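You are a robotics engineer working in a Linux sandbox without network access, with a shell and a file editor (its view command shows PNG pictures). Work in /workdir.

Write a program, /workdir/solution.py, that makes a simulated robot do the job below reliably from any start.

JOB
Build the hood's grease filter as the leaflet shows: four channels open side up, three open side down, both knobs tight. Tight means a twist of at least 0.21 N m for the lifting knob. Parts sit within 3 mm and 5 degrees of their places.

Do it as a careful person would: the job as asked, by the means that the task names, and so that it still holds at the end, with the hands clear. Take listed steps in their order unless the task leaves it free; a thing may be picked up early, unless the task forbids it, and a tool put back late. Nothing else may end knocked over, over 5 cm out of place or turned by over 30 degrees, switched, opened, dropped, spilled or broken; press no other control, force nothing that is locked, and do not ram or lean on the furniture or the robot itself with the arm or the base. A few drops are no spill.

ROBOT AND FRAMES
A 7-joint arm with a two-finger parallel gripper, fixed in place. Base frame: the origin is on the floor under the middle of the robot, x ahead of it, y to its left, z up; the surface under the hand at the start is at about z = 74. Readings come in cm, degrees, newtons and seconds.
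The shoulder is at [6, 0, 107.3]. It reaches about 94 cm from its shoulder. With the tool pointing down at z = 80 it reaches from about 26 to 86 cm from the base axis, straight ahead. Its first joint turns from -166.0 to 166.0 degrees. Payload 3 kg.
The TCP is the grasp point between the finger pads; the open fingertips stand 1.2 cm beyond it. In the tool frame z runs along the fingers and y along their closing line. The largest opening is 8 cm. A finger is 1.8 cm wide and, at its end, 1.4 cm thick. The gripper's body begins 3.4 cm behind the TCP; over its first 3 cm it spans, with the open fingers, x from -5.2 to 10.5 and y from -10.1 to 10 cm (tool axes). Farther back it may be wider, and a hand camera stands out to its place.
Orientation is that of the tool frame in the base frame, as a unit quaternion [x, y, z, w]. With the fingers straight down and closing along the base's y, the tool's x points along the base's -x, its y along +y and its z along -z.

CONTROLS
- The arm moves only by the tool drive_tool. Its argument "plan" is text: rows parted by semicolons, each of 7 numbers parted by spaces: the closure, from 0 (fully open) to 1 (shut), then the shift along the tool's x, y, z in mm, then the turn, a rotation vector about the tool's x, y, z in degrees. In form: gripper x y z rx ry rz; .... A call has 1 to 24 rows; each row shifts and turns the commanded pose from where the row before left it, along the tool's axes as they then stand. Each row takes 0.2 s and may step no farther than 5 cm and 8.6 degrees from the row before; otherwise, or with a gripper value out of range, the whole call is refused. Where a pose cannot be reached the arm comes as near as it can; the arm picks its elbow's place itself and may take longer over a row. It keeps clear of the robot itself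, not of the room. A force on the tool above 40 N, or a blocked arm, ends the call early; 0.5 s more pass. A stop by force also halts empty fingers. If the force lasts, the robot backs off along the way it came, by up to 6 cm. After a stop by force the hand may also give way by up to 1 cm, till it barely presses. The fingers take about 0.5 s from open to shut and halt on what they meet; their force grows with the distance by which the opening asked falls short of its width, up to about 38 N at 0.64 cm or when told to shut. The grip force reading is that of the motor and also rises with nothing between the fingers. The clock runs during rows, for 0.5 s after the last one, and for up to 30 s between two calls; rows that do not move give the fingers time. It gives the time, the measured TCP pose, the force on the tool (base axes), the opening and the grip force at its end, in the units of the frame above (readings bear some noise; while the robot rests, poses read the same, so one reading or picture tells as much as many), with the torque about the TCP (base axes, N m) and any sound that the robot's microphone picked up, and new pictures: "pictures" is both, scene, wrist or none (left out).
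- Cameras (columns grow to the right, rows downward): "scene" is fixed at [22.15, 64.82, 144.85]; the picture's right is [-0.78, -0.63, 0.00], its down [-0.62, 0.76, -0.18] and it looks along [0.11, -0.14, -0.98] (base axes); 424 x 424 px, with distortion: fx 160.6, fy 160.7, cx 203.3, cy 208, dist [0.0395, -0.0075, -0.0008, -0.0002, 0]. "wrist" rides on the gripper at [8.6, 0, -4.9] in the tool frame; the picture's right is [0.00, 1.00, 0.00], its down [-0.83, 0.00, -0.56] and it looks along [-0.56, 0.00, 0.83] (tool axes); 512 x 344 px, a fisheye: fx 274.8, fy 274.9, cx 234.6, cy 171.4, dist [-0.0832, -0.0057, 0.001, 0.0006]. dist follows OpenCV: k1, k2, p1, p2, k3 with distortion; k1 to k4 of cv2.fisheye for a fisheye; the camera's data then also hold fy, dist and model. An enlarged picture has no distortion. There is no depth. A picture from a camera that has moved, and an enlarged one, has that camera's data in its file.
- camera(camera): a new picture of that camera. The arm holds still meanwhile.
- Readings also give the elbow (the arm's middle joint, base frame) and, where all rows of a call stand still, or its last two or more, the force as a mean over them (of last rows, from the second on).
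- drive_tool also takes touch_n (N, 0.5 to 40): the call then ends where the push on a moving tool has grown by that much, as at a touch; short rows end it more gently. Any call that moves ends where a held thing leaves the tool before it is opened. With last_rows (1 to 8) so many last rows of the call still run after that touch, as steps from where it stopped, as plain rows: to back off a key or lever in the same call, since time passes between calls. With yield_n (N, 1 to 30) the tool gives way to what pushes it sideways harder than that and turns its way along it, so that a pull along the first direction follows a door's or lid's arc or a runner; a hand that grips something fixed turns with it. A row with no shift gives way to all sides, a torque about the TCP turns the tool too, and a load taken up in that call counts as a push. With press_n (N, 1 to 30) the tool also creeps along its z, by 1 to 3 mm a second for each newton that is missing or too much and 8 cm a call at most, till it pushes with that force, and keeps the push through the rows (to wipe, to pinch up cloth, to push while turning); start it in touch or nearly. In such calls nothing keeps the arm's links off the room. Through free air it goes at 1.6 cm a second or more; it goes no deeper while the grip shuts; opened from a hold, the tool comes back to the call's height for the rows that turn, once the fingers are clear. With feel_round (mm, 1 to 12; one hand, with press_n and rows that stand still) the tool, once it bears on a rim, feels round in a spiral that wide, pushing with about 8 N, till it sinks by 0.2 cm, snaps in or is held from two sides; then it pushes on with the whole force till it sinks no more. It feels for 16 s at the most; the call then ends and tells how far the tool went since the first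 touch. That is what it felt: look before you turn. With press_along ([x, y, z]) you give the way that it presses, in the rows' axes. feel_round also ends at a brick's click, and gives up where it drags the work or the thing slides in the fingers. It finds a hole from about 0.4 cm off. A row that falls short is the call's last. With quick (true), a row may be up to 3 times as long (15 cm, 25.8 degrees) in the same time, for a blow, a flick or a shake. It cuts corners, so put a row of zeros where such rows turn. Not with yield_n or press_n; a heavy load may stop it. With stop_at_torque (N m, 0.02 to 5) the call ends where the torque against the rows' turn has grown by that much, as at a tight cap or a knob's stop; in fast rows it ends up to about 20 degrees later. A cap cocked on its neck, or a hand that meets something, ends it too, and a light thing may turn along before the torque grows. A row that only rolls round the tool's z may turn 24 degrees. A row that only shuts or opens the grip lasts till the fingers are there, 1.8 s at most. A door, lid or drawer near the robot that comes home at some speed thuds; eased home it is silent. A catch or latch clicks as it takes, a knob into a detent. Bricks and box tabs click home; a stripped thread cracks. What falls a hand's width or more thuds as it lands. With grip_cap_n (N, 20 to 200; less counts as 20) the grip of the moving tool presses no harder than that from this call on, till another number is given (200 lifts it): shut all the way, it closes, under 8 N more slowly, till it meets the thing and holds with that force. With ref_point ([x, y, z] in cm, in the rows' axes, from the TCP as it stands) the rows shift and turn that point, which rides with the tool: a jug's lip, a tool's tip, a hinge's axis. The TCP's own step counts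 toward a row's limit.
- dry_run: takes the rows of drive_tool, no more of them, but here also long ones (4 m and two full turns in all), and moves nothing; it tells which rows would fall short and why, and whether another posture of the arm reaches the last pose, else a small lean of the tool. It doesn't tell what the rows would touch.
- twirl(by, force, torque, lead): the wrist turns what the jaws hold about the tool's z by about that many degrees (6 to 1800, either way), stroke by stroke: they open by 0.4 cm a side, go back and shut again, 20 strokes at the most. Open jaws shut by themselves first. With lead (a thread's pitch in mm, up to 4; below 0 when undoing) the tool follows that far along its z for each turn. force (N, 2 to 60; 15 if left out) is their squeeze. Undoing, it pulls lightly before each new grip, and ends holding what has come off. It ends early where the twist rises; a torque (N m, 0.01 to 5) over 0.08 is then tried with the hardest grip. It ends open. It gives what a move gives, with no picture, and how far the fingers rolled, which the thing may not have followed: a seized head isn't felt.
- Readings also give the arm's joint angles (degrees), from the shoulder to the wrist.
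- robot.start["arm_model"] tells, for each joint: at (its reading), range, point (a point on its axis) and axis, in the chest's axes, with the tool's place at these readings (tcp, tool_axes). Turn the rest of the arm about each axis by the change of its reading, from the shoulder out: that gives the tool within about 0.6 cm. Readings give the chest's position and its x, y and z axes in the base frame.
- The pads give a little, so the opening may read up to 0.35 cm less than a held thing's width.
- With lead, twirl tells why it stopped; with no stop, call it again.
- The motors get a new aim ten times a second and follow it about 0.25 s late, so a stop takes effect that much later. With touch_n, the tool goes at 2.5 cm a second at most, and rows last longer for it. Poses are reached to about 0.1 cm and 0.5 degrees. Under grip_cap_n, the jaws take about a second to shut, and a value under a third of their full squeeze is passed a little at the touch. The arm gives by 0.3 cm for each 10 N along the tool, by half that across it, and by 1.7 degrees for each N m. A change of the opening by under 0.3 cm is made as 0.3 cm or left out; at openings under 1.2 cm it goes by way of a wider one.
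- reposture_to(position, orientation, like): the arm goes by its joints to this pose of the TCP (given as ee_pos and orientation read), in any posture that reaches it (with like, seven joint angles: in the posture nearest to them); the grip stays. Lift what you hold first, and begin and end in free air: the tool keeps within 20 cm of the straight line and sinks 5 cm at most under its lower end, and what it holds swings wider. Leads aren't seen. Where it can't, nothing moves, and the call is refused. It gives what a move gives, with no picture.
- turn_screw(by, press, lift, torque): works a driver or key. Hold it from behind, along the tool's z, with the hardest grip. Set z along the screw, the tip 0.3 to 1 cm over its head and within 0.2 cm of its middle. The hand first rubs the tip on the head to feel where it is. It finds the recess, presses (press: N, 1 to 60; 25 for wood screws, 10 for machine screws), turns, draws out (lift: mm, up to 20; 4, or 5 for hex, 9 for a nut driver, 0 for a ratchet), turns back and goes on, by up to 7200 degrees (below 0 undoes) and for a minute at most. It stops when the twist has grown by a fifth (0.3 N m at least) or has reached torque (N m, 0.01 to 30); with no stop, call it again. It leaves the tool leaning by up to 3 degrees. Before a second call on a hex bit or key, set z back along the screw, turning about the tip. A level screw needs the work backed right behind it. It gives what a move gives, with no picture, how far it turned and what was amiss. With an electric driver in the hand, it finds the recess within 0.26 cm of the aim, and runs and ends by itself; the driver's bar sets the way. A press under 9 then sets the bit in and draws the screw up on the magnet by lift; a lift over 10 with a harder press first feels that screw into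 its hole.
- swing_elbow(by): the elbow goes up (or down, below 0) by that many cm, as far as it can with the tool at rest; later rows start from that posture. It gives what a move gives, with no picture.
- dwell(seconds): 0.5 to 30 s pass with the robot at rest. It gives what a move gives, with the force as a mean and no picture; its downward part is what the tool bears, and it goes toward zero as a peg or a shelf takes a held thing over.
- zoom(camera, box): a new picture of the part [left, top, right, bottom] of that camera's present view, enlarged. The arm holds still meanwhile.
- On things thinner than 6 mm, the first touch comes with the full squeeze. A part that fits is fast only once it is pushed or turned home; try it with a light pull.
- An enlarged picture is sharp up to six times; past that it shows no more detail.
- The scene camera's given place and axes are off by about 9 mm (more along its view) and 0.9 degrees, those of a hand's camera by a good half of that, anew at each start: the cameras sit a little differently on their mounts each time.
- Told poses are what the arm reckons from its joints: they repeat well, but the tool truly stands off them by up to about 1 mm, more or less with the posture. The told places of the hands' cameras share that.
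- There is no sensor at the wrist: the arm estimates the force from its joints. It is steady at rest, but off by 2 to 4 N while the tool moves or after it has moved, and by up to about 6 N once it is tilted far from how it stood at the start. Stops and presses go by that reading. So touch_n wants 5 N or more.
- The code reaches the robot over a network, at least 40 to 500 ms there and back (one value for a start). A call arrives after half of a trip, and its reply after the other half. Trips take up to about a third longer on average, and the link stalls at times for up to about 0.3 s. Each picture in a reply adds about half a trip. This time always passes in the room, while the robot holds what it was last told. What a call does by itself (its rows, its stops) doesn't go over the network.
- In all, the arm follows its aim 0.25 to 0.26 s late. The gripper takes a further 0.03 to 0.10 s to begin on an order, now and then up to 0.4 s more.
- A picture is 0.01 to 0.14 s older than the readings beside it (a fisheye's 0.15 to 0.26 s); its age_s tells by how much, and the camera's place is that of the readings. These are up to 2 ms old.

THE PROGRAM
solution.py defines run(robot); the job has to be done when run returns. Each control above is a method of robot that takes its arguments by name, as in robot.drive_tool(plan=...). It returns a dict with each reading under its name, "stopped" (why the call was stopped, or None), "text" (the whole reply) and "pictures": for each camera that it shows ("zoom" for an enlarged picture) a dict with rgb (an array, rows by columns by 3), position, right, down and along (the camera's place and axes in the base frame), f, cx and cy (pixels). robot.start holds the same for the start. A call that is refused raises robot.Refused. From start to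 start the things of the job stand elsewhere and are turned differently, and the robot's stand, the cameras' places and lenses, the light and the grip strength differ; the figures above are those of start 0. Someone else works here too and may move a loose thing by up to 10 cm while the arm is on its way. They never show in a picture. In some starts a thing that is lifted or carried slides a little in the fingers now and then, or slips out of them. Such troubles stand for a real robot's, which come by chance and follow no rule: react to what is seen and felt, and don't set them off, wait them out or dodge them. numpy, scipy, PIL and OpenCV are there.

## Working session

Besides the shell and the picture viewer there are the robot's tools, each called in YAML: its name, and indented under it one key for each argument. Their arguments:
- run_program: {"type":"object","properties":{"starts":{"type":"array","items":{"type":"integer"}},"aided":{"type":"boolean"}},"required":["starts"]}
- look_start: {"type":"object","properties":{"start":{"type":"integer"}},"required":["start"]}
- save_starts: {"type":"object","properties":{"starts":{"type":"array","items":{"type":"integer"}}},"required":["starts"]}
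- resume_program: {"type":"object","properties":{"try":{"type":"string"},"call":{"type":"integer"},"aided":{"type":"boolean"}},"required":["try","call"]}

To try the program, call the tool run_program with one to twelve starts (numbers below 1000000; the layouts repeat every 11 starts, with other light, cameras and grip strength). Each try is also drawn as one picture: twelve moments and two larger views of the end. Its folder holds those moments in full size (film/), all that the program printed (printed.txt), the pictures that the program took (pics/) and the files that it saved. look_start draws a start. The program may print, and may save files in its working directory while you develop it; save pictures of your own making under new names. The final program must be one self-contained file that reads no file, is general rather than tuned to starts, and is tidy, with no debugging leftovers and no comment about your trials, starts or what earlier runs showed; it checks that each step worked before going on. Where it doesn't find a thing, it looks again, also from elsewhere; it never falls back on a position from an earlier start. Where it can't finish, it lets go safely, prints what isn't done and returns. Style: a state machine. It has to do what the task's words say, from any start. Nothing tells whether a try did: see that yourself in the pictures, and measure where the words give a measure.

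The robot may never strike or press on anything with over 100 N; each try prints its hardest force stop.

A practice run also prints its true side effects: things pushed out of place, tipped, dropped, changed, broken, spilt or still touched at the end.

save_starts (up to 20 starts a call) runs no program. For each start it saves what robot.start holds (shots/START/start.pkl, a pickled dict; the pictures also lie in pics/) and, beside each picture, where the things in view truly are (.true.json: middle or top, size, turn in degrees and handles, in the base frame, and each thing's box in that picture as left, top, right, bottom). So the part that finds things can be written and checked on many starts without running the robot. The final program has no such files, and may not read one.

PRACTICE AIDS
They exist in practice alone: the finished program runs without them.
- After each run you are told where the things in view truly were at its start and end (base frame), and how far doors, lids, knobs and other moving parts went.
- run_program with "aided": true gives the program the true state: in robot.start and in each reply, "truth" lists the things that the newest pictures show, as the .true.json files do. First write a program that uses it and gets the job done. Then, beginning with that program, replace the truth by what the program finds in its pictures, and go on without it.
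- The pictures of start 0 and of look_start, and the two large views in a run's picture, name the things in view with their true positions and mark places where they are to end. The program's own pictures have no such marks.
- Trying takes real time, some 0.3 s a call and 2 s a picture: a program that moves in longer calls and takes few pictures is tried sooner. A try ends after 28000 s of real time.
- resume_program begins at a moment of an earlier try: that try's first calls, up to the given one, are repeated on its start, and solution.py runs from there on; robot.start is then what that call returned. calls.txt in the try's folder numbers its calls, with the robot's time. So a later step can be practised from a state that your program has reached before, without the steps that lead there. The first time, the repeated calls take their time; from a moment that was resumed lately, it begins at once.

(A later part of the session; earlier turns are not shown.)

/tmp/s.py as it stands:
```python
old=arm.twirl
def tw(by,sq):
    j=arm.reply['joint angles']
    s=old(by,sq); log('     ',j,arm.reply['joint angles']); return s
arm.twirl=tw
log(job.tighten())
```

```bash
cd /workdir; cat src/e_planning.py src/f_arm.py
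```

```text
# ---------------------------------------------------------------- where the arm can go

FLIP = nudge([0, 0, 0, 180, 0, 0])
SHOULDER = np.array([6.0, 0.0, 107.3])
UPPER_ARM, FOREARM, WRIST_OFFSET, HAND_LENGTH = 32.66, 39.28, 8.8, 20.7
PALM = [box(-2.1, 2.1, -9.8, 9.8, -6, -3.4), box(-2.1, 2.1, -10.4, 10.4, -6, -4.0), box(-5.5, 0, -1.8, 1.8, -6, -4.4),
        box(-3.5, 3.5, -10.6, 10.6, -12, -5.1), box(3.5, 10.9, -2.6, 2.6, -10, -4.8), box(-7, 7, -7, 7, -28, -7)]
CRUISE = TABLE + 10.0
STROKE = 130


def upright(x, y, z, yaw):
    return level(x, y, z, yaw) @ FLIP


def cruising(tool):
    """The pose, brought up to the height at which the hand travels."""
    return raised(tool, max(0, CRUISE - tool[2, 3]))


def azimuth(place):
    return heading(place[:2] - SHOULDER[:2])


def radius(place):
    return np.linalg.norm(place[:2] - SHOULDER[:2])


def stance(tool):
    """x, y, z, the wrist's twist from the arm's plane (45 to 405 degrees), and the lean about the tool's x and y."""
    axis = np.cross(-UP, tool[:3, 2])
    lean = axis * np.degrees(np.arccos(np.clip(-tool[2, 2], -1, 1))) / (np.linalg.norm(axis) + 1e-12)
    straight = turned(-lean) @ tool[:3, :3]
    twist = (heading(straight[:, 0]) - azimuth(tool[:3, 3]) - 45) % 360 + 45
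    return np.r_[tool[:3, 3], twist, (lean @ straight)[:2]]


def tool_at(numbers):
    return upright(*numbers[:3], numbers[3] + azimuth(numbers[:2])) @ nudge([0, 0, 0, *numbers[4:], 0])


def lookout(degrees, distance=36):
    """A pose high up and near the robot, at that azimuth."""
    return tool_at(np.r_[SHOULDER[:2] + distance * direction(np.clip(degrees, -95, 95))[:2], TABLE + 29, 180, 0, 0])


def wrist_of(tool):
    """The top of the hand and the wrist's centre, with the elbow up."""
    top = moved(tool, [0, 0, -HAND_LENGTH])
    inward = SHOULDER - top - tool[:3, 2] * ((SHOULDER - top) @ tool[:3, 2])
    return top, top + WRIST_OFFSET * inward / np.linalg.norm(inward)


def spare_reach(tool):
    """By how much (cm) the pose lies within the arm's reach and its wrist's turn."""
    twist = stance(tool)[3]
    return min(UPPER_ARM + FOREARM - 0.7 - np.linalg.norm(wrist_of(tool)[1] - SHOULDER),
               radius(tool[:3, 3]) - 28, (twist - 82) / 5, (368 - twist) / 5)


class Room:
    """The things that the hand, what it holds and the forearm have to clear from above."""

    def __init__(self, things):
        self.points = np.vstack([np.empty((0, 3))] + [moved(thing.pose, thing.shape.tops) for thing in things])
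        self.berths = np.array([thing.shape.berth for thing in things for _ in thing.shape.tops])
        self.tall = self.points[self.points[:, 2] > TABLE + 9]

    def clearance(self, tool, gap, held=None):
        """Least room (cm, 3 at most) beyond the things' berths. held is a thing posed in the tool's frame."""
        boxes = np.array(finger_boxes(gap) + PALM)
        lowest = moved(tool, [0, 0, 0])[2] + np.minimum(*(boxes * tool[2, :3]).swapaxes(0, 1)).sum(axis=1).min()
        if lowest < TABLE + 0.1:
            return lowest - TABLE - 0.1
        near = (self.points[:, 2] > lowest - 5) & (np.abs(self.points - tool[:3, 3])[:, :2].max(axis=1) < 28)
        points, berths = moved(inverse(tool), self.points[near]), self.berths[near]
        boxes[:, 0, 2] = -30
        room = (box_distance(points, boxes) - berths).min(initial=3)
        if held:
            room = min(room, self.gap_to(Thing(held.shape, tool @ held.pose)))
        top, wrist = wrist_of(tool)
        way = SHOULDER + 30 * UP - wrist
        links = np.array([(top + wrist) / 2, wrist, *(wrist + way * k / np.linalg.norm(way) for k in (6, 12, 18))])
        return (np.linalg.norm(self.tall[:, None] - links, axis=2) - 10).min(initial=room)

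    def gap_to(self, part):
        """Least room beside and under a part."""
        x, y, _ = part.shape.size / 2
        return (box_distance(moved(inverse(part.pose), self.points), box(-x, x, -y, y, 0, 30)[None]) - self.berths).min()

    def ease(self, tool, gap):
        """Least of the spare reach and the clearance."""
        reach = spare_reach(tool)
        return min(reach, self.clearance(tool, gap)) if reach > 0 else reach

    def route(self, start, goal, gap, held=None):
        """Tool poses from start to goal, round the leaflet if need be; None if there is no clear way."""
        ends = stance(start), stance(goal)
        need = min(1.5, *(self.clearance(tool, gap, held) - 0.15 for tool in (start, goal)))
        for pulls in sorted(itertools.product((0, 7, 14, 24, 36), repeat=2), key=sum):
            for veer in (0, 40, -40) if any(pulls) else (0,):
                vias = [end - np.r_[pull * direction(azimuth(end) + s * veer), 0, 0, 0]
                        for end, pull, s in zip(ends, pulls, (1, -1))]
                for via in vias:
                    via[2] = max(via[2], min(CRUISE, max(ends[0][2], ends[1][2])))
                poses = [tool_at(numbers) for numbers in waypoints([ends[0], *vias, ends[1]])]
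                if all(wrist_reaches(tool) and self.clearance(tool, gap, held) >= need for tool in poses):
                    return poses
        return None


def wrist_reaches(tool):
    return np.linalg.norm(wrist_of(tool)[1] - SHOULDER) < UPPER_ARM + FOREARM - 0.4


def waypoints(stances):
    """Stances a short step apart along the given ones, kept away from the robot's base."""
    nearest_allowed = min(33, radius(stances[0]), radius(stances[-1]))
    for first, second in itertools.pairwise(stances):
        change = second - first
        count = max(np.linalg.norm(change[:3]) / 3.5, np.abs(change[3:]).max() / 7)
        for share in span(0, 1, 1 / max(count, 1e-9))[1:] if count > 1e-6 else ():
            numbers = first + share * change
            numbers[:3] += max(0, nearest_allowed - radius(numbers)) * direction(azimuth(numbers))
            yield numbers


# ---------------------------------------------------------------- how each part is taken and where it goes

@dataclass(frozen=True)
class Handling:
    """How the fingers deal with a part."""
    width: float  # what the opening reads while they hold it
    gap: float  # the opening with which they come and go
    height: float  # of the TCP over the part's underside
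    across: tuple  # places of the TCP across the part
    mark: float  # the feature along the part that the camera has to see; 0 for none
    entry: float  # height over the table from which it is let into its seat
    sights: tuple  # shifts of the tool (x, y) from over the seat, where the camera sees the frame beside the part
    spots: tuple  # places (along, height) on which a fingertip can press to draw it over the table


HANDLING = {
    TROUGH: Handling(0.18, 1.25, 1.6, (-1.94, 1.94), 9.55, 4.7, ((5, 0),), ((0, 0.12), (-6, 0.12), (6, 0.12))),
    CAP: Handling(3.96, 4.8, 1.6, (0,), 9.55, 4.7, ((5, 0),), ((0, 1.6), (-6, 1.6), (6, 1.6))),
    COMB: Handling(1.3, 2.3, 1.4, (0,), 0, 4.7, ((9, 2), (9, -2)),
                   ((0, 0.5), (-6, 0.5), (6, 0.5), (-11, 1.62), (11, 1.62))),
    TOPPLED: Handling(1.52, 2.6, 1.4, (0.56,), 0, 4.7, (), ((0, 1.4), (-6, 1.4), (6, 1.4))),
    RAIL: Handling(3.57, 4.4, 1.35, (0,), 9.6, 7.0, ((5, 4.5), (5, -4.5)), ((0, 0.9), (-5, 0.9), (5, 0.9))),
    KNOB: Handling(2.89, 3.9, 1.7, (0,), 0, 7.0, ((0, 3), (0, -3)), ((0, 1.8),))}

STEPS = [[Thing(TROUGH, level(x, 0, 0.3, 90)) for x in (-9, 9, -3, 3)],
         [Thing(COMB, level(0, y, 1.9, 0)) for y in (-6, 6)],
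         [Thing(CAP, level(x, 0, 2.4, 90)) for x in (0, -6, 6)],
         [Thing(RAIL, level(0, y, 4.1, yaw)) for y, yaw in ((-10.1, 180), (10.1, 0))],
         [Thing(KNOB, level(0, y, 5.0, 0)) for y in (-10.8, 10.8)]]


def kind_of(part):
    return COMB if part.shape is TOPPLED else part.shape


def alike(shape):
    """The turns about its upright that leave the part as it is."""
    return {RAIL: (0,), KNOB: range(0, 360, 30)}.get(shape, (0, 180))


def offset(part, seat):
    """How far the ends of a part lie from where they would in the seat with that pose."""
    ends = np.outer([-0.5, 0.5], [part.shape.size[0] * (part.shape is not KNOB), 0, 0])
    return min(np.linalg.norm(moved(part.pose, ends) - moved(seat @ level(0, 0, 0, turn), ends), axis=1).max()
               for turn in alike(part.shape))


def grips(shape, eye):
    """The tool's poses in a part's frame, best first: near its middle, with its mark under the camera."""
    how = HANDLING[shape]
    places = how.mark - eye.mount[0, 3] + np.array([1.0, 0.4, 1.6]) if how.mark else [-3.0 * (shape is COMB)]
    return [level(0, 0, 0, yaw) @ upright(along, across, how.height, 0)
            for along in places for across in how.across for yaw in ((0, 180) if shape is RAIL else (0,))]


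def presses(part, room):
    """The best poses of the shut fingers on the part; they lean for more reach, or to keep off a neighbour."""
    corners = np.array(list(itertools.product((-0.9, 0.9), (-1.45, 1.45), [1.2])))
    own, options = Room([part]), []
    leans = [(0, 0), *itertools.product((8, 16, 24, 32, 40, 48), (0, 50, -50))]
    for (lean, side), (along, height), twist in itertools.product(leans, HANDLING[part.shape].spots, range(90, 361, 15)):
        spot = moved(part.pose, [along, 0, height])
        tool = nudge([0, 0, 0, *lean * direction(azimuth(spot) - 90 + side)]) @ upright(0, 0, 0, twist + azimuth(spot))
        tips = moved(tool, corners)
        tool[:3, 3] = spot - tips[tips[:, 2] < tips[:, 2].min() + 0.1].mean(axis=0)
        if (spare_reach(cruising(tool)) > 0 and spare_reach(tool) > 0.5 and own.clearance(raised(tool, 0.3), 0) > 0
                and (ease := room.ease(tool, 0)) > 0.2):
            options.append(((lean + abs(along)) / 10 + (abs(side) + abs(twist - 200)) / 200 - min(ease, 2), tool))
    return [tool for _, tool in sorted(options, key=lambda option: option[0])[:20]]


def tippings(part, room):
    """Poses of the shut fingers on a comb that lies on its side, leaning so as to bear on the rim of its underside."""
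    tools = [part.pose @ nudge([along, -0.25, height, 18, 0, 0]) @ upright(0, 0, 1.2, yaw)
             for along, height in HANDLING[TOPPLED].spots for yaw in range(0, 360, 90)]
    return [tool for tool in tools if spare_reach(cruising(tool)) > 0 and room.ease(tool, 0) > 0.2]


def rescue_grips(shape):
    """(cost, grip, roll, opening) for many grips on a part. The tool comes rolled by that much from square."""
    how = HANDLING[shape]
    holds = [(across, how.width, how.gap) for across in how.across] + [(0, 3.96, 4.8)] * (shape is TROUGH)
    places = {KNOB: (0,), COMB: (-3, 3), TOPPLED: (-3, 3)}.get(shape, (0, -2.5, 2.5, -5, 5))
    yaws, angles = alike(KNOB if shape is KNOB else CAP), (0, 12, -12, 24, -24)
    for (across, width, gap), along, yaw, lift, roll, pitch in itertools.product(holds, places, yaws, (0, 0.35),
                                                                                 angles, angles):
        sines = np.abs(np.sin(np.radians([roll, pitch])))
        tips = how.height - 1.2 + lift + 0.9 * sines[1]
        if tips + width / 2 * sines[0] < shape.size[2] - 0.35:
            grip = upright(along, across, tips, yaw) @ nudge([0, 0, 0, 0, pitch, 0]) @ level(0, 0, -1.2, 0)
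            cost = abs(along) / 5 + 2 * lift + abs(roll) / 15 + abs(pitch) / 25
            yield cost, grip, roll, gap + 0.2 + 2.4 * sines[0]


def backed_off(tool):
    """The pose from which the tool comes in along its own axis."""
    return tool @ level(0, 0, -max(4, (tool[2, 3] - CRUISE) / tool[2, 2]), 0)


def best_rescue(part, room, tried):
    """The grip, the tool's pose and the opening for taking a part however it lies, away from the places tried."""
    options = []
    for cost, grip, roll, gap in rescue_grips(part.shape):
        tool = part.pose @ grip @ level(0, 0, 1.2, 0) @ nudge([0, 0, 0, roll, 0, 0]) @ level(0, 0, -1.2, 0)
        _, _, _, twist, *lean = stance(tool)
        if np.hypot(*lean) < 35 and spare_reach(backed_off(tool)) > 0 and (ease := room.ease(tool, gap)) > -0.3:
            cost += np.hypot(*lean) / 40 + abs(twist - 220) / 200 - 5 * min(ease, 0.4)
            cost += sum(np.linalg.norm(tool[:3, 3] - place) < 1.5 for place in tried)
            options.append((cost, grip, tool, gap))
    return min(options, key=lambda option: option[0])[1:] if options else None


@dataclass
class Plan:
    """A part, turned by spin, the grip on it, and its seat, turned by turn; no seat if it is only put down."""
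    part: Thing
    spin: float
    grip: np.ndarray
    seat: Thing = None
    turn: float = 0
    tight: bool = False  # whether a knob has reached its twist


class Bench:
    """What is known of the things on the table, and the plans that follow from it."""

    def __init__(self, eye):
        self.eye, self.frame, self.leaflet, self.outline = eye, None, None, None
        self.loose, self.filled, self.blanks = [], [], []

    def fill(self, seat):
        self.filled.append(seat)
        self.frame = Thing(assembled(self.filled), self.frame.pose)

    def things(self, but=None):
        return [thing for thing in (self.frame, self.leaflet, *self.loose) if thing and thing is not but]

    def trust(self, part):
        """The part's margin, less something for each time that a close look found nothing at its place."""
        return part.margin - 0.15 * sum(np.linalg.norm(part.place - blank) < 2.5 for blank in self.blanks)

    def wanted(self, shape):
        """The surest loose parts of that shape, as many as there are empty seats for them."""
        count = sum(seat.shape is shape and seat not in self.filled for step in STEPS for seat in step)
        parts = [part for part in self.loose if kind_of(part) is shape and self.trust(part) > 0]
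        return sorted(parts, key=self.trust, reverse=True)[:count]

    def open_seats(self):
        """The empty seats of the leaflet's first unfinished step."""
        return next((seats for step in STEPS if (seats := [seat for seat in step if seat not in self.filled])), [])

    def widen(self):
        """Notes that the table reaches at least as far as the things that stand on it."""
        parts = [part for shape in HANDLING for part in self.wanted(shape)]
        points = [moved(thing.pose, thing.shape.cloud)[:, :2] for thing in (self.frame, self.leaflet, *parts)]
        self.outline = cv2.convexHull(np.vstack(points + ([] if self.outline is None else [self.outline])
                                                ).astype(np.float32))[:, 0]

    def on_table(self, part):
        ends = moved(part.pose, np.outer([-0.3, 0.3], [part.shape.size[0], 0, 0]))
        return all(cv2.pointPolygonTest(self.outline, tuple(end[:2]), True) > -1 for end in ends)

    def seatings(self):
        """For each grip on the part that is due: (cost, grip, seat, turn) of its best way into a seat, if any."""
        seats, room, options = self.open_seats(), Room([Thing(FRAME, self.frame.pose), self.leaflet]), []
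        for grip in grips(seats[0].shape, self.eye):
            ways = []
            for (rank, seat), turn in itertools.product(enumerate(seats), alike(seats[0].shape)):
                tool = self.frame.pose @ seat.pose @ level(0, 0, 0, turn) @ grip
                if (ease := room.ease(tool, HANDLING[seat.shape].gap)) > 0:
                    ways.append((rank + abs(stance(tool)[3] - 220) / 200 - min(ease, 0.5), grip, seat, turn))
            options += [min(ways, key=lambda way: way[0])] if ways else []
        return options

    def plans(self, part, room, seatings, least=0.0):
        """(cost, plan) for each way of taking the part as it lies with at least that much room to spare."""
        for (rank, (cost, grip, seat, turn)), spin in itertools.product(enumerate(seatings), alike(part.shape)):
            tool = part.pose @ level(0, 0, 0, spin) @ grip
            if (ease := room.ease(tool, HANDLING[part.shape].gap)) > least:
                cost += rank / 50 + abs(stance(tool)[3] - 220) / 200 - 4 * min(ease, 0.6)
                yield cost, Plan(part, spin, grip, seat, turn)

    def due_parts(self):
        return self.wanted(self.open_seats()[0].shape)

    def best_plan(self):
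        """The best way to seat one of the parts that are due, else to lift one so as to lay it down better."""
        shape = self.open_seats()[0].shape
        parts = [part for part in self.due_parts() if part.shape is shape]
        for seatings in (self.seatings(), [(0, grip, None, 0) for grip in grips(shape, self.eye)]):
            options = [option for part in parts for option in self.plans(part, Room(self.things(part)), seatings)]
            if options:
                return min(options, key=lambda option: option[0])[1]
        return None

    def slides(self, part, room):
        """The free ways of the part over the table, shortest first, each as a list of shifts."""
        least = min(0.2, room.gap_to(part) - 0.05)
        ways, seen = [[(0, 0)]], {(0, 0)}
        for way in ways:
            for dx, dy in ((1, 0), (0, 1), (-1, 0), (0, -1), (1, 1), (-1, 1), (-1, -1), (1, -1)):
                cell = (way[-1][0] + dx, way[-1][1] + dy)
                if cell not in seen and len(way) < 14:
                    seen.add(cell)
                    shifts = [level(1.7 * x, 1.7 * y, 0, 0) for x, y in way[1:] + [cell]]
                    after = Thing(part.shape, shifts[-1] @ part.pose)
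                    if self.on_table(after) and room.gap_to(after) > least:
                        ways.append(way + [cell])
                        yield shifts

    def best_draw(self, part):
        """A pose in which to press on the part and the shifts that bring it to where it can be taken, or None.

        A comb that lies on its side is only drawn a little towards its underside, which tips it upright.
        """
        room = Room(self.things(part))
        if part.shape is TOPPLED and (tools := tippings(part, room)):
            return tools[0], [pose_of(-way * part.pose[:3, 1]) for way in span(0.1, 1.4, 0.1)]
        tools, seatings = presses(part, room), self.seatings()
        for obstacles in (room, Room([self.frame, self.leaflet])) if tools else ():
            for shifts in self.slides(part, obstacles):
                if any(self.plans(Thing(part.shape, shifts[-1] @ part.pose), obstacles, seatings, 0.9)):
                    for tool in tools:
                        if all(obstacles.ease(shift @ tool, 0) > 0.1 for shift in shifts[::-1]):
                            return tool, shifts
        return None

    def stroke_start(self, place):
        """The pose of the tool, at that place, from which the wrist has most room for a stroke."""
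        room = Room([self.leaflet, *self.loose])
        handiest = 290 if radius(place) > 36 else 220  # close in, the elbow has to stay in the arm's plane

        def worth(start):
            tools = [tool_at(np.r_[place, twist, 0, 0]) for twist in span(start - STROKE, start, 13)]
            return min(1.0, *(room.ease(tool, 4.5) for tool in tools)) - abs(start - handiest) / 500

        return tool_at(np.r_[place, max(range(220, 361, 10), key=worth), 0, 0])

    def parking(self, held, gap, near):
        """The nearest free place on the table for the held part from which it can be taken well, or None."""
        room, seatings = Room(self.things()), self.seatings()
        grid = itertools.product(*(span(low, high, 3) for low, high in zip(self.outline.min(0), self.outline.max(0))))
        for x, y in sorted(grid, key=lambda place: np.linalg.norm(place - near[:2])):
            for yaw in range(0, 360, 30):
                part = Thing(held.shape, level(x, y, TABLE, yaw))
                if not self.on_table(part) or np.abs(moved(inverse(self.frame.pose), part.place)[:2]).max() < 13:
                    continue
                if (room.gap_to(part) > 1.5 and room.ease(part.pose @ inverse(held.pose), gap) > 0.8
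                        and any(self.plans(part, room, seatings, 0.8))):
                    return part
        return None

# ---------------------------------------------------------------- driving the arm

TORQUE = 0.3
LOOKOUT_JOINTS = (-31, 0, 155, 0, 55, 0)


class Arm:
    """Moves the tool through poses given in the base frame, and keeps track of what the motors aim at."""

    def __init__(self, robot):
        self.robot, self.eye, self.opening = robot, Eye(robot.start), 8.0
        self.note(robot.start)
        self.aim = self.tool

    def note(self, reply):
        self.reply, self.tool, self.gap = reply, tool_pose(reply), reply['finger_gap']
        return reply

    def drive(self, rows, opening=None, look=False, **options):
        """Runs rows of shifts (mm) and turns along the tool's axes; returns False if they were stopped."""
        self.opening = self.opening if opening is None else opening
        for first in range(0, len(rows), 24):
            if look and first + 24 >= len(rows):
                options['pictures'] = 'wrist'
            plan = '; '.join(' '.join(f'{value:.3f}' for value in (1 - self.opening / 8, *row))
                             for row in rows[first:first + 24])
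            if self.note(self.robot.drive_tool(plan=plan, **options))['stopped']:
                self.aim = self.tool
                return False
        return True

    def arrive(self, pose):
        """Takes the pose for the motors' aim, unless the tool has fallen short of it."""
        shift, turn = self.miss(pose)
        self.aim = self.tool if np.linalg.norm(shift) > 0.3 or np.linalg.norm(turn) > 1.5 else pose

    def follow(self, poses, opening=None, step=4.5, rest=3, **options):
        """Drives through the poses; returns False if the move was stopped."""
        rows, last = [], self.aim
        for pose in poses:
            shift, turn = pose[:3, 3] - last[:3, 3], turn_of(inverse(last) @ pose)
            count = int(max(1, np.ceil(np.linalg.norm(shift) / step), np.ceil(np.linalg.norm(turn) / 8)))
            rows += [[*(10 * shift / count @ last[:3, :3] @ turned(turn * k / count)), *(turn / count)]
                     for k in range(count)]
            last = pose
        if done := self.drive(rows + [[0] * 6] * rest, opening, **options):
            self.arrive(last)
        return done

    def roll(self, by, step=23, **options):
        """Turns the tool about its own axis; returns False if the turn was stopped."""
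        goal, count = self.aim @ level(0, 0, 0, by), int(abs(by) / step) + 1
        if done := self.drive([[0, 0, 0, 0, 0, by / count]] * count, **options):
            self.arrive(goal)
        return done

    def go(self, pose, **options):
        """Drives straight to the pose, and corrects the reckoned aim a little by where the tool arrives."""
        arrived = self.follow([pose], **options)
        self.aim = self.beside(self.aim, 0.3, *self.miss(self.aim))
        return arrived

    def miss(self, pose):
        return self.tool[:3, 3] - pose[:3, 3], turn_of(self.tool @ inverse(pose))

    @staticmethod
    def beside(pose, share, shift, turn):
        return pose_of(pose[:3, 3] + share * shift, turned(share * turn) @ pose[:3, :3])

    def settle(self, pose, within, length=0):
        """Works the tool onto the pose, in small steps, until a part of that length would lie right at both ends."""
        self.go(pose)
        for _ in range(8):
            ends = [[-length / 2, 0, 0], [length / 2, 0, 0]]
            if np.linalg.norm((moved(self.tool, ends) - moved(pose, ends))[:, :2], axis=1).max() < within:
                break
            self.follow([self.beside(self.aim, -0.6, *self.miss(pose))], rest=2)
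        self.aim = pose

    def lower(self, by, step=0.4, look=False):
        """Goes straight down until the tool touches something; returns whether it did."""
        start = self.aim
        touched = not self.go(raised(start, -by), touch_n=7, step=step, look=look)
        if touched and np.linalg.norm(self.miss(start)[0][:2]) < 0.3:
            self.aim = raised(start, self.tool[2, 3] - start[2, 3])
        return touched

    def press(self, **options):
        """Bears lightly on what is in the way and eases off again; with feel_round it feels round meanwhile."""
        if self.follow([], rest=8, press_n=8, **options):
            self.drive([[0, 0, -2, 0, 0, 0], [0] * 6])
        self.aim = self.tool

    def grip(self, opening):
        self.follow([], opening=opening, rest=4)

    def twirl(self, by, squeeze):
        """Screws on what stands between the fingers; returns why that ended early, or an empty text."""
        reply = self.note(self.robot.twirl(by=by, lead=1, force=squeeze, torque=TORQUE))
        self.aim, self.opening = self.tool, self.gap
        log('twirl', reply['fingers rolled'], reply['strokes'], reply['stopped'], reply['moment'], self.tool[:3, 3], reply['time_s']) #D
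        return reply['stopped'] or ''

    def look(self):
        if 'wrist' not in self.reply['pictures']:
            self.follow([], rest=1, look=True)
        return View(self.eye, self.reply)

    def twisted(self):
        """Whether the elbow has drifted to one side, which takes the first joint towards its stop."""
        return abs(self.reply['joint angles'][2]) > 35

    def cramped(self, pose):
        """Whether the tool has fallen short of the pose, or the first joint is near its stop."""
        shift, turn = self.miss(pose)
        return np.linalg.norm(shift) > 1 or np.linalg.norm(turn) > 4 or abs(self.reply['joint angles'][0]) > 150

    def untwist(self, pose):
        """Goes to a lookout pose by the joints, with the elbow straight up; returns whether there was such a way."""
        try:
            self.note(self.robot.reposture_to(position=list(pose[:3, 3]), like=[azimuth(pose[:3, 3]), *LOOKOUT_JOINTS],
                                              orientation=list(Rotation.from_matrix(pose[:3, :3]).as_quat())))
        except self.robot.Refused:
            return False
        self.arrive(pose)
        return True
```

```bash
cd /workdir; cat src/g_job.py
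```

```text
# ---------------------------------------------------------------- the job

State = enum.Enum('State', 'FIND_FRAME CALIBRATE SURVEY CHOOSE DRAW_OUT PICK CARRY INSERT TIGHTEN VERIFY SEARCH '
                           'RESCUE REGRIP PUT_DOWN FINISH END')
PATIENCE = 12
CALIBRATION_STANCES = ((180, 19, 4.5, 9), (180, 19, 4.5, -9), (135, 11, 1, 0), (90, 19, 4.5, 0), (225, 11, 1, 0),
                       (270, 19, 4.5, 9), (270, 19, 4.5, -9), (315, 11, 1, 0), (360, 19, 4.5, 0))
SEARCH_STANCES = ((90, 19, 4.5, 0), (180, 19, 4.5, 9), (180, 19, 4.5, -9), (270, 19, 4.5, 9), (270, 19, 4.5, -9),
                  (360, 19, 4.5, 0))


class Job:
    """The state machine. Each state is the method of that name, and returns the state that comes next."""

    def __init__(self, robot):
        self.arm = Arm(robot)
        self.bench = Bench(self.arm.eye)
        self.views = []  # of the last sweep
        self.plan = None
        self.held = None  # the part in the fingers, posed in the tool's frame
        self.stray = None  # a part that fell or sits askew, where it was last known to be
        self.tried = []  # the places at which the fingers have gone for it
        self.setbacks = 0  # since a part was last seated
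        self.attempts = 0  # to seat the part since it was picked up
        self.searches = 0  # in vain, for the part that is due

    def run(self, state=State.FIND_FRAME):
        while state is not State.END:
            log('==', state.name, len(self.bench.filled)) #D
            try:
                state = getattr(self, state.name.lower())()
            except self.arm.robot.Refused as refusal:
                print(f'A move was refused: {refusal}')
                log('REFUSED', refusal) #D
                self.arm.aim, self.setbacks = self.arm.tool, self.setbacks + 4
                state = State.END if state is State.FINISH else State.SURVEY if self.bench.loose else State.FIND_FRAME
            if self.setbacks > PATIENCE and state is not State.END:
                state = State.FINISH

    def setback(self, what, state):
        """Lifts the hand clear after something went wrong; returns the state to go on with."""
        pass #D
        print(what) #F
        log('SETBACK', what) #D
        self.setbacks += 1
        self.rise(look=False)
        return state

    # ------------------------------------------------------------ moves and looks that the states share

    def cross(self, goal, opening=None, look=False):
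        """Goes over the things to the pose; returns False if there is no way, or the move was stopped."""
        arm = self.arm
        poses = Room(self.bench.things()).route(arm.aim, goal, max(arm.gap, opening or 0), self.held)
        if poses is None: log('NO ROUTE', stance(goal)) #D
        return poses is not None and arm.follow(poses, opening, look=look)

    def untwist(self, towards):
        """Straightens the arm high over the table, facing that pose; returns whether it could."""
        pose = lookout(azimuth(towards[:3, 3]))
        log('untwist', self.arm.reply['joint angles']) #D
        return self.cross(pose) and self.arm.tool[2, 3] > TABLE + 22 and self.arm.untwist(pose)

    def travel(self, goal, opening=None, look=True):
        """Crosses to the pose, straightening the arm on the way if need be; returns whether it got there."""
        if self.arm.twisted() and not self.held:
            self.untwist(goal)
        if not self.cross(goal, opening, look):
            return False
        return not self.arm.cramped(goal) or (self.untwist(goal) and self.cross(goal, opening, look)
                                              and not self.arm.cramped(goal))

    def rise(self, look=True):
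        if self.arm.aim[2, 3] < CRUISE - 0.1:
            self.arm.go(raised(self.arm.aim, 1.5), step=0.25, rest=0)
            self.arm.go(cruising(self.arm.aim), look=look)

    def look(self):
        """A view of the room, without what the held part covers."""
        view = self.arm.look()
        if self.held:
            view.hide(self.in_hand())
        return view

    def sweep(self, azimuths, distance=36):
        """Views from high up, along an arc round the robot."""
        return [self.look() for degrees in azimuths if self.travel(lookout(degrees, distance), None if self.held else 8.0)]

    def circle(self, place, stances):
        """Views of a place on the table from those of the stances (twist, height, shift x, y) that have room."""
        room = Room(self.bench.things())
        poses = [tool_at(np.r_[place[:2], TABLE + height, twist, 0, 0]) @ level(x, y, 0, 0)
                 for twist, height, x, y in stances]
        return [self.look() for pose in poses if room.ease(pose, 8.0) > 0 and self.travel(pose, 8.0)]

    def holding(self):
        return self.arm.gap > 0.1

    def holding_square(self):
        return abs(self.arm.gap - HANDLING[self.held.shape].width) < 0.12

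    def release_gap(self):
        return max(1.25, self.arm.gap + 0.85)

    def in_hand(self):
        return Thing(self.held.shape, self.arm.tool @ self.held.pose)

    def measure_held(self):
        view = self.arm.look()
        part = in_fingers(self.in_hand(), view)
        log('held', (inverse(self.plan.grip), inverse(view.tool) @ part.pose), support(part, [view])) #D
        self.held = Thing(part.shape, inverse(view.tool) @ part.pose)

    def astray(self, part, what):
        """A setback after which that part has to be searched for."""
        self.stray, self.held = part, None
        return self.setback(what, State.SEARCH)

    def lost(self):
        log('LOST', self.arm.tool, inverse(self.bench.frame.pose) @ self.arm.tool, self.arm.reply['stopped']) #D
        return self.astray(self.in_hand(), f'The {self.held.shape.name} slipped out of the fingers.')

    def let_go(self):
        self.held = None
        self.arm.grip(self.release_gap())

    def seated(self):
        self.bench.fill(self.plan.seat)
        self.setbacks, self.searches, self.stray, self.tried = 0, 0, None, []
        return State.CHOOSE

    def look_again(self, part):
        """Updates a loose part from the present view; returns it, or None if it isn't there."""
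        bench = self.bench
        seen = identify(part, [self.look()], bench.things(part), max(2.5, part.shape.size[0] / 2), 1.5, 9, loyalty=0.1)
        log('again', seen.shape.name, (part.pose, seen.pose), seen.margin) #D
        bench.loose.remove(part)
        if seen.margin <= min(0, 0.58 - seen.shape.least):
            bench.blanks.append(part.place)
            return None
        seen.margin = max(seen.margin, 0.02)
        bench.loose.append(seen)
        return seen

    def seat_pose(self):
        """Where the part of the plan is to go."""
        return self.bench.frame.pose @ self.plan.seat.pose @ level(0, 0, 0, self.plan.turn)

    # ------------------------------------------------------------ the states

    def find_frame(self):
        """Looks round for the frame, and for the leaflet that stands behind it."""
        bench, start, self.views = self.bench, tool_pose(self.arm.robot.start)[:3, 3], []
        for offsets in ((-25, 0, 25), (50, 75, -50, -75)):
            self.views += self.sweep(azimuth(start) + np.array(offsets) + 5 * self.setbacks)
            bench.frame = find_frame(self.views, Thing(FRAME, pose_of(start)))
            bench.leaflet = bench.frame and find_leaflet(self.views, bench.frame)
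            if bench.leaflet:
                return State.CALIBRATE
        return self.setback('The frame or the leaflet is not in sight.', State.FIND_FRAME)

    def calibrate(self):
        """Looks at the frame from all sides, to learn how the camera sits on the hand."""
        eye, bench = self.arm.eye, self.bench
        views = self.circle(bench.frame.place, CALIBRATION_STANCES)
        frame = calibrate(bench.frame, views + nearest(self.views, bench.frame.place, 3))
        log('calibrated', frame and frame.pose, len(views), (eye.told, eye.mount), frame and [support(frame, [v]) for v in views]) #D
        if not frame:
            eye.mount = eye.told
            return self.setback('The views of the frame disagree.', State.FIND_FRAME)
        bench.frame = frame
        return State.SURVEY

    def survey(self):
        """Looks over the table for the frame, the leaflet and the loose parts; from elsewhere after a vain search."""
        bench = self.bench
        distance, shift, width = ((36, 0, 50), (46, 8, 60), (34, -8, 75))[self.searches % 3]
        self.views = self.sweep(azimuth(bench.frame.place) + shift + span(-width, width, 25), distance)
        if support(bench.frame, nearest(self.views, bench.frame.place, 2) or [self.look()]) < 0.45:
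            log('FRAME MOVED', support(bench.frame, nearest(self.views, bench.frame.place, 2))) #D
            frame = find_frame(self.views, bench.frame)
            if not frame:
                self.searches += 1
                return self.setback('The frame is not in sight.', State.SURVEY)
            bench.frame = refine(frame, nearest(self.views, frame.place, 3))
        if self.held:
            return State.CARRY if self.plan.seat and self.attempts < 3 else State.PUT_DOWN
        bench.leaflet = find_leaflet(self.views, bench.frame) or bench.leaflet
        bench.loose = find_parts(self.views, [bench.frame, bench.leaflet])
        log('parts', support(bench.frame, nearest(self.views, bench.frame.place, 2)), *[f'{p.shape.name[-5:]}{p.place[:2].round(1)}{p.margin:.2f}' for p in bench.loose]) #D
        bench.widen()
        return State.CHOOSE

    def choose(self):
        """Picks the next part in the leaflet's order, and the way to take it."""
        bench = self.bench
        if not bench.open_seats():
            return State.FINISH
        if self.stray and len(bench.due_parts()) < len(bench.open_seats()):
            return State.SEARCH
        if not bench.due_parts():
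            self.searches, bench.blanks = self.searches + 1, []
            return self.setback(f'No {bench.open_seats()[0].shape.name} is in sight.', State.SURVEY)
        self.plan, self.attempts = bench.best_plan(), 0
        return State.PICK if self.plan else State.DRAW_OUT

    def draw_out(self):
        """Presses a fingertip on a part that can't be taken where it lies, and draws it to where it can."""
        arm, bench = self.arm, self.bench
        for part in bench.due_parts():
            if draw := bench.best_draw(part):
                break
        else:
            self.searches += 1
            return self.setback('No part that is due can be reached.', State.SURVEY)
        tool, shifts = draw
        log('draw', part.shape.name, stance(tool), len(shifts), shifts[-1][:3, 3]) #D
        if not self.travel(cruising(tool), 0.0):
            return self.setback(f'The way to the {part.shape.name} is blocked.', State.SURVEY)
        seen = self.look_again(part)
        if not seen:
            return self.setback(f'The {part.shape.name} is not where it was.', State.SURVEY)
        if seen.shape is not part.shape or abs(turn_of(inverse(part.pose) @ seen.pose)[2]) > 20:
            return self.setback(f'The {part.shape.name} lies otherwise than it seemed.', State.CHOOSE)
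        tool = level(*(seen.place - part.place), 0) @ tool
        if not arm.lower(arm.aim[2, 3] - tool[2, 3] - 2, step=0.4):
            arm.settle(raised(tool, 2), 0.15)
            arm.lower(2.6, step=0.25)
        log('pressed', arm.tool[2, 3] - tool[2, 3], arm.reply['wrist_force']) #D
        if abs(arm.tool[2, 3] - tool[2, 3]) > 0.5:
            return self.setback(f'The fingertip did not come down on the {part.shape.name}.', State.SURVEY)
        start = arm.tool
        arm.follow([shift @ arm.aim for shift in shifts], step=0.6, press_n=7, press_along=list(-UP @ arm.tool[:3, :3]))
        log('drawn', arm.tool[2, 3] - tool[2, 3], arm.reply['wrist_force'], arm.reply['stopped']) #D
        arm.aim, seen.pose = arm.tool, level(*(arm.tool - start)[:2, 3], 0, 0) @ seen.pose
        self.setbacks += 0.5
        self.rise()
        if seen.shape is TOPPLED:
            bench.loose.remove(seen)
            self.stray = Thing(COMB, seen.pose)
            return State.SEARCH
        if not self.look_again(seen):
            return self.setback(f'The {part.shape.name} did not follow the finger.', State.SURVEY)
        return State.CHOOSE

    def pick(self):
        """Comes down on the part, looking at it from two heights, and takes it."""
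        arm, bench, plan = self.arm, self.bench, self.plan
        part, shape, gap = plan.part, plan.part.shape, HANDLING[plan.part.shape].gap
        spin = level(0, 0, 0, plan.spin)
        if not self.travel(cruising(part.pose @ spin @ plan.grip), gap):
            return self.setback(f'The way to the {shape.name} is blocked.', State.SURVEY)
        for height in (3.5, 0):
            before, part = part, self.look_again(part)
            if not part:
                return self.setback(f'The {shape.name} is not where it was.', State.SURVEY)
            tool = part.pose @ spin @ plan.grip
            if (part.shape is not shape or abs(turn_of(inverse(plan.part.pose) @ part.pose)[2]) > 20
                    or np.linalg.norm(part.place - before.place) > 1 + height
                    or Room(bench.things(part)).ease(tool, gap) < -0.1):
                return self.setback(f'The {shape.name} lies otherwise than it seemed.', State.CHOOSE)
            arm.settle(raised(tool, arm.aim[2, 3] - tool[2, 3]), 0.15 if height else 0.06)
            touched = arm.lower(arm.aim[2, 3] - tool[2, 3] - height, step=0.4 if height else 0.25, look=height > 0)
            if touched and arm.tool[2, 3] > tool[2, 3] + 0.25:
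                bench.loose.remove(part)
                return self.astray(part, f'The fingers met something over the {shape.name}.')
        bench.loose.remove(part)
        self.held = Thing(shape, inverse(arm.tool) @ part.pose @ spin)
        arm.grip(0.0)
        log('gripped', arm.gap, arm.reply['grasp_force'], (inverse(self.plan.grip), self.held.pose)) #D
        if not self.holding_square():
            arm.grip(gap)
            return self.astray(part, f'The fingers missed the {shape.name}.')
        self.rise()
        if not self.holding():
            return self.lost()
        self.measure_held()
        return State.CARRY if plan.seat else State.PUT_DOWN

    def carry(self):
        """Brings the part over its seat, and there looks at it and at the frame together."""
        bench, how, views = self.bench, HANDLING[self.held.shape], []
        tool = cruising(self.seat_pose() @ self.plan.grip)
        if spare_reach(self.seat_pose() @ self.plan.grip) < -0.2 or self.attempts >= 3 or not self.holding_square():
            return State.PUT_DOWN
        for shifts in (how.sights, [(0, 0)]):
            for x, y in () if views else shifts:
                arrived = self.travel(tool @ level(x, y, 0, 0))
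                if not self.holding():
                    return self.lost()
                if arrived:
                    self.measure_held()
                    views.append(self.look())
        self.attempts += 1
        if not views:
            return self.setback('The way to the frame is blocked.', State.SURVEY)
        frame = refine(followed(bench.frame, views), views, loose=(0.3, 0.3, 0, 0, 0, 1))
        log('frame', (bench.frame.pose, frame.pose), [support(frame, [view]) for view in views]) #D
        if support(frame, views) < 0.45:
            return self.setback('The frame is not where it was.', State.SURVEY)
        bench.frame = frame
        return State.INSERT

    def insert(self):
        """Lets the part down into its seat, feeling for it if the part comes to rest on a rim."""
        arm, shape, seat = self.arm, self.held.shape, self.seat_pose()
        tool, depth = seat @ inverse(self.held.pose), HANDLING[shape].entry - self.plan.seat.place[2]
        low, high = np.sort([tool[2, 3], (seat @ self.plan.grip)[2, 3]])
        if shape is KNOB:  # it only has to be well onto its stud
            low, high = low + 0.5, tool[2, 3] + 0.85
        arm.go(cruising(tool), rest=0)
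        if self.holding() and not arm.lower(CRUISE - tool[2, 3] - depth, step=0.4):
            arm.settle(raised(tool, depth), 0.045, shape.size[0])
            if self.holding():
                arm.lower(depth + 0.9, step=0.2)
        log('inserted', shape.name, self.plan.seat.place, arm.tool[2, 3] - low, high - low, (tool, arm.tool), arm.reply['wrist_force']) #D
        for least, spiral in ((0.3, {}), *[(0.55 if self.attempts == 1 else 0.3, {'feel_round': 3})] * 2):
            if self.holding() and least < arm.tool[2, 3] - high < depth + 0.3:
                arm.press(**spiral)
                log('FELT' if spiral else 'PRESSED', arm.tool[2, 3] - high, (tool, arm.tool)) #D
        if not self.holding():
            return self.lost()
        if not low - 0.5 < arm.tool[2, 3] < high + 0.3:
            self.arm.look() #D
            return self.setback(f'The {shape.name} did not go in.', State.CARRY)
        if shape is KNOB:
            return State.TIGHTEN
        self.let_go()
        return State.VERIFY

    def tighten(self):
        """Screws the knob down, one stroke of the wrist at a time, until the twist is reached twice running."""
        arm, self.held, stops, squeeze = self.arm, None, 0, 15
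        start = self.bench.stroke_start(np.r_[arm.tool[:2, 3], (self.seat_pose() @ self.plan.grip)[2, 3]])
        for _ in range(30):
            stop = arm.twirl(np.clip(stance(arm.aim)[3] - 90, 10, STROKE), squeeze)
            stops, squeeze = (stops + 1, 35) if 'torque' in stop else (0, squeeze)
            if stops == 2:
                self.plan.tight = True
                return State.VERIFY
            if (stop and not stops) or arm.gap < HANDLING[KNOB].gap - 0.3:
                break
            if np.linalg.norm(drift := (arm.tool - start)[:2, 3]) > 0.35:  # the stroke has pulled the frame along
                log('pull back', drift) #D
                arm.grip(0.0)
                arm.go(level(*-drift, 0, 0) @ arm.aim, step=0.2)
                arm.grip(4.5)
            if not (arm.roll(stance(arm.aim)[3] - stance(start)[3]) and arm.go(start, step=0.3, rest=1, touch_n=10)):
                break
        arm.grip(HANDLING[KNOB].gap)
        return self.astray(Thing(KNOB, self.seat_pose()), 'The knob does not get tight.')

    def verify(self):
        """Looks from two sides whether the part that was let go sits in its seat."""
        shape = self.plan.seat.shape
        self.rise()
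        over, views = self.arm.aim, [self.look()]
        if any(self.cross(over @ level(3, y, -3, 0), look=True) for y in (6, -6)):
            views.append(self.look())
        old = self.bench.frame #D
        frame = self.bench.frame = followed(self.bench.frame, views, [Thing(shape, self.seat_pose())])
        if old is not frame: log('PUSHED', (old.pose, frame.pose)) #D
        target = Thing(shape, self.seat_pose())
        play = (0.1, 0.1, 0.3, 0, 0, 0) if shape is KNOB else (0.2, 0.3, 0.3, 3, 2, 2)
        part = refine(target, views, [frame], play, (0.4, 0.2, 0.1))
        log('verify', len(views), (target.pose, part.pose), offset(part, target.pose), support(part, views, [frame])) #D
        if offset(part, target.pose) > 0.5 or support(part, views, [frame]) < 0.4:
            return self.astray(target, f'The {shape.name} does not seem to sit in its seat.')
        return self.seated()

    def search(self):
        """Looks from all sides for the stray part, and tells whether it is in its seat, on the table or askew."""
        bench, seat = self.bench, self.plan and self.plan.seat
        views = self.circle(self.stray.place + 2 * self.searches * direction(135 * self.searches), SEARCH_STANCES)
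        old = bench.frame #D
        if views and np.linalg.norm(bench.frame.place - self.stray.place) < 20:
            bench.frame = followed(bench.frame, views)
        if old is not bench.frame: log('PUSHED', (old.pose, bench.frame.pose)) #D
        for other in bench.loose if views else ():
            if np.linalg.norm(other.place - self.stray.place) < 25:
                other.pose = refine(other, views, [bench.frame], (0.5, 0.5, 0, 0, 0, 2)).pose
        part = views and find_stray(self.stray, views, bench.things())
        if not part:
            self.searches += 1
            return self.setback(f'The {self.stray.shape.name} is not in sight.', State.SURVEY)
        log('found', part.shape.name, part.pose, inverse(bench.frame.pose) @ part.pose, part.margin, len(views)) #D
        self.stray = part
        if seat and part.shape is seat.shape is KNOB:
            if np.linalg.norm(part.place - self.seat_pose()[:3, 3] - 0.3 * UP) < 1.1:
                return self.seated() if self.plan.tight else State.REGRIP
        elif seat and part.shape is seat.shape and offset(part, self.seat_pose()) < 0.45:
            return self.seated()
        if not lies_flat(part) or overlap(part, bench.frame) > 0.5:
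            return State.RESCUE
        bench.loose.append(Thing(part.shape, level(*part.place[:2], TABLE, heading(part.pose[:, 0])), 0.2))
        self.stray = None
        return State.CHOOSE

    def rescue(self):
        """Takes the stray part from where it has come to rest, and lifts it clear."""
        arm, part = self.arm, self.stray
        way = best_rescue(part, Room(self.bench.things()), self.tried)
        if not way:
            self.searches += 1
            return self.setback(f'The fingers have no room at the {part.shape.name}.', State.SURVEY)
        grip, tool, gap = way
        log('rescue', stance(tool), grip, gap, Room(self.bench.things()).ease(tool, gap)) #D
        self.tried.append(tool[:3, 3])
        if not self.travel(backed_off(tool), gap, look=False):
            return self.setback(f'The way to the {part.shape.name} is blocked.', State.SEARCH)
        arm.settle(backed_off(tool), 0.08)
        arm.go(tool, step=0.25, touch_n=7)
        log('reached', (tool, arm.tool), arm.reply['wrist_force']) #D
        if np.linalg.norm(arm.miss(tool)[0]) < 0.5:
            arm.grip(0.0)
        log('rescue grip', arm.gap, arm.reply['wrist_force']) #D
        if arm.opening or not self.holding():
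            arm.grip(gap)
            arm.go(backed_off(tool), step=0.5)
            return self.setback(f'The fingers missed the {part.shape.name}.', State.SEARCH)
        self.held, self.stray, self.plan = Thing(part.shape, inverse(grip)), None, Plan(part, 0, grip)
        if arm.go(raised(arm.aim, 1.5), step=0.25, rest=0) and arm.go(raised(arm.aim, 6), step=1, rest=0):
            lifted = self.in_hand()
            arm.go(cruising(level(*lifted.place, heading(lifted.pose[:, 0])) @ grip), look=True)
        return State.PUT_DOWN if self.holding() else self.lost()

    def regrip(self):
        """Comes down again on a knob that stands on its stud."""
        arm, tool = self.arm, self.bench.stroke_start(self.stray.place + HANDLING[KNOB].height * UP)
        if not self.travel(cruising(tool), HANDLING[KNOB].gap, look=False):
            return self.setback('The way to the knob is blocked.', State.SEARCH)
        arm.settle(cruising(tool), 0.06)
        if arm.lower(CRUISE - tool[2, 3], step=0.25) and arm.tool[2, 3] > tool[2, 3] + 0.5:
            return self.setback('The fingers met something over the knob.', State.SEARCH)
        return State.TIGHTEN

    def put_down(self):
        """Lays the held part on a free place of the table, from which it can be taken afresh."""
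        arm, bench = self.arm, self.bench
        part = bench.parking(self.held, self.release_gap(), arm.tool[:3, 3])
        if not part:
            return self.setback(f'The table has no room for the {self.held.shape.name}.', State.SURVEY)
        tool = part.pose @ inverse(self.held.pose)
        log('park', part.pose) #D
        if self.travel(cruising(tool), look=False) and not arm.lower(CRUISE - tool[2, 3] - 2, step=0.4):
            arm.lower(3.2, step=0.2)
        log('parked', (tool, arm.tool), arm.gap) #D
        if not self.holding():
            return self.lost()
        bench.loose.append(Thing(part.shape, part.pose, 0.1))
        if arm.tool[2, 3] - tool[2, 3] > 1.2:
            return self.setback(f'The place for the {part.shape.name} is not free.', State.PUT_DOWN)
        self.let_go()
        self.rise(look=False)
        self.setbacks += 0.5
        return State.CHOOSE

    def finish(self):
        """Lays down what is still held, takes the hand clear, and tells what isn't done."""
        arm, bench = self.arm, self.bench
        for _ in range(3):
            if self.held:
                self.put_down()
        if self.held:
            arm.lower(arm.aim[2, 3] - TABLE, step=0.25)
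            self.let_go()
        self.rise(look=False)
        if bench.frame:
            self.travel(tool_at(np.r_[bench.frame.place + 19 * UP, 180, 0, 0]) @ level(6, 0, 0, 0), 8.0)
        missing = [seat.shape.name for step in STEPS for seat in step if seat not in bench.filled]
        print('Not fitted: ' + ', '.join(missing) if missing else 'The filter is built and both knobs are tight.')
        return State.END


def run(robot):
    robot = Recorder(robot) #D
    try: #D
        Job(robot).run() #D
    finally: #D
        robot.save() #D
    return #D
    Job(robot).run()
```

```bash
cd /workdir; for s in 44 45 46 47 48 49 50 51 52 53 54; do echo "== $s"; grep -E "SETBACK|REFUSED|PUSHED|pull back|FELT|NO ROUTE" runs/041_start$s/log.txt | cut -c1-150; done
```

```text
== 44
286 FELT 0.09 d[-0.02 -0.15 -0.09 -0.31 0.15 0.22]
== 45
63 FELT -0.04 d[0.31 -0.17 -0.10 0.07 -0.25 -0.01]
231 SETBACK The end rail is not where it was.
== 46
== 47
62 SETBACK The channel (open side up) did not go in.
73 FELT 0.17 d[0.18 -0.23 -0.36 -0.09 -0.19 -0.64]
196 SETBACK The channel (open side down) slipped out of the fingers.
244 SETBACK The fingertip did not come down on the channel (open side down).
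424 FELT -0.22 d[0.22 -0.02 -0.63 -0.01 -0.05 -0.08]
== 48
30 SETBACK The channel (open side up) slipped out of the fingers.
67 SETBACK The channel (open side up) lies otherwise than it seemed.
122 SETBACK No channel (open side up) is in sight.
168 SETBACK The spacer comb did not go in.
== 49
== 50
41 FELT -0.01 d[-0.07 0.08 -0.07 -0.14 -0.16 0.51]
217 SETBACK The channel (open side down) is not where it was.
== 51
138 SETBACK The spacer comb slipped out of the fingers.
177 SETBACK The spacer comb did not follow the finger.
187 SETBACK The fingertip did not come down on the spacer comb (on its side).
201 SETBACK The fingertip did not come down on the spacer comb (on its side).
213 SETBACK The fingertip did not come down on the spacer comb (on its side).
== 52
== 53
163 SETBACK The spacer comb (on its side) lies otherwise than it seemed.
== 54
```

```bash
cd /workdir; cat dev/ed.py; ls runs/041_start44; tail -5 runs/041_start44/calls.txt; grep -n -i "force" runs/041_start44/calls.txt | head; grep -n -i "force" runs/041_start49/calls.txt | head; grep -n -i "force" runs/041_start50/calls.txt | head
```

```text
def sub(p,a,b):
    s=open(p).read(); assert s.count(a)>=1,(p,a); open(p,'w').write(s.replace(a,b))
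def between(p,a,b,new):
    s=open(p).read(); i=s.index(a); j=s.index(b,i) if b else len(s); open(p,'w').write(s[:i]+new+s[j:])
G,B,C,D,P,A,J=['/workdir/src/%s.py'%n for n in 'a_geometry b_shapes c_vision d_finding e_planning f_arm g_job'.split()]
calls.txt
data.pkl
film
film.png
log.txt
pics
printed.txt
solution.py
436 1305.3 s drive_tool
437 1307.7 s drive_tool
438 1312.9 s drive_tool
439 1315.2 s reposture_to
440 1317.5 s drive_tool
```

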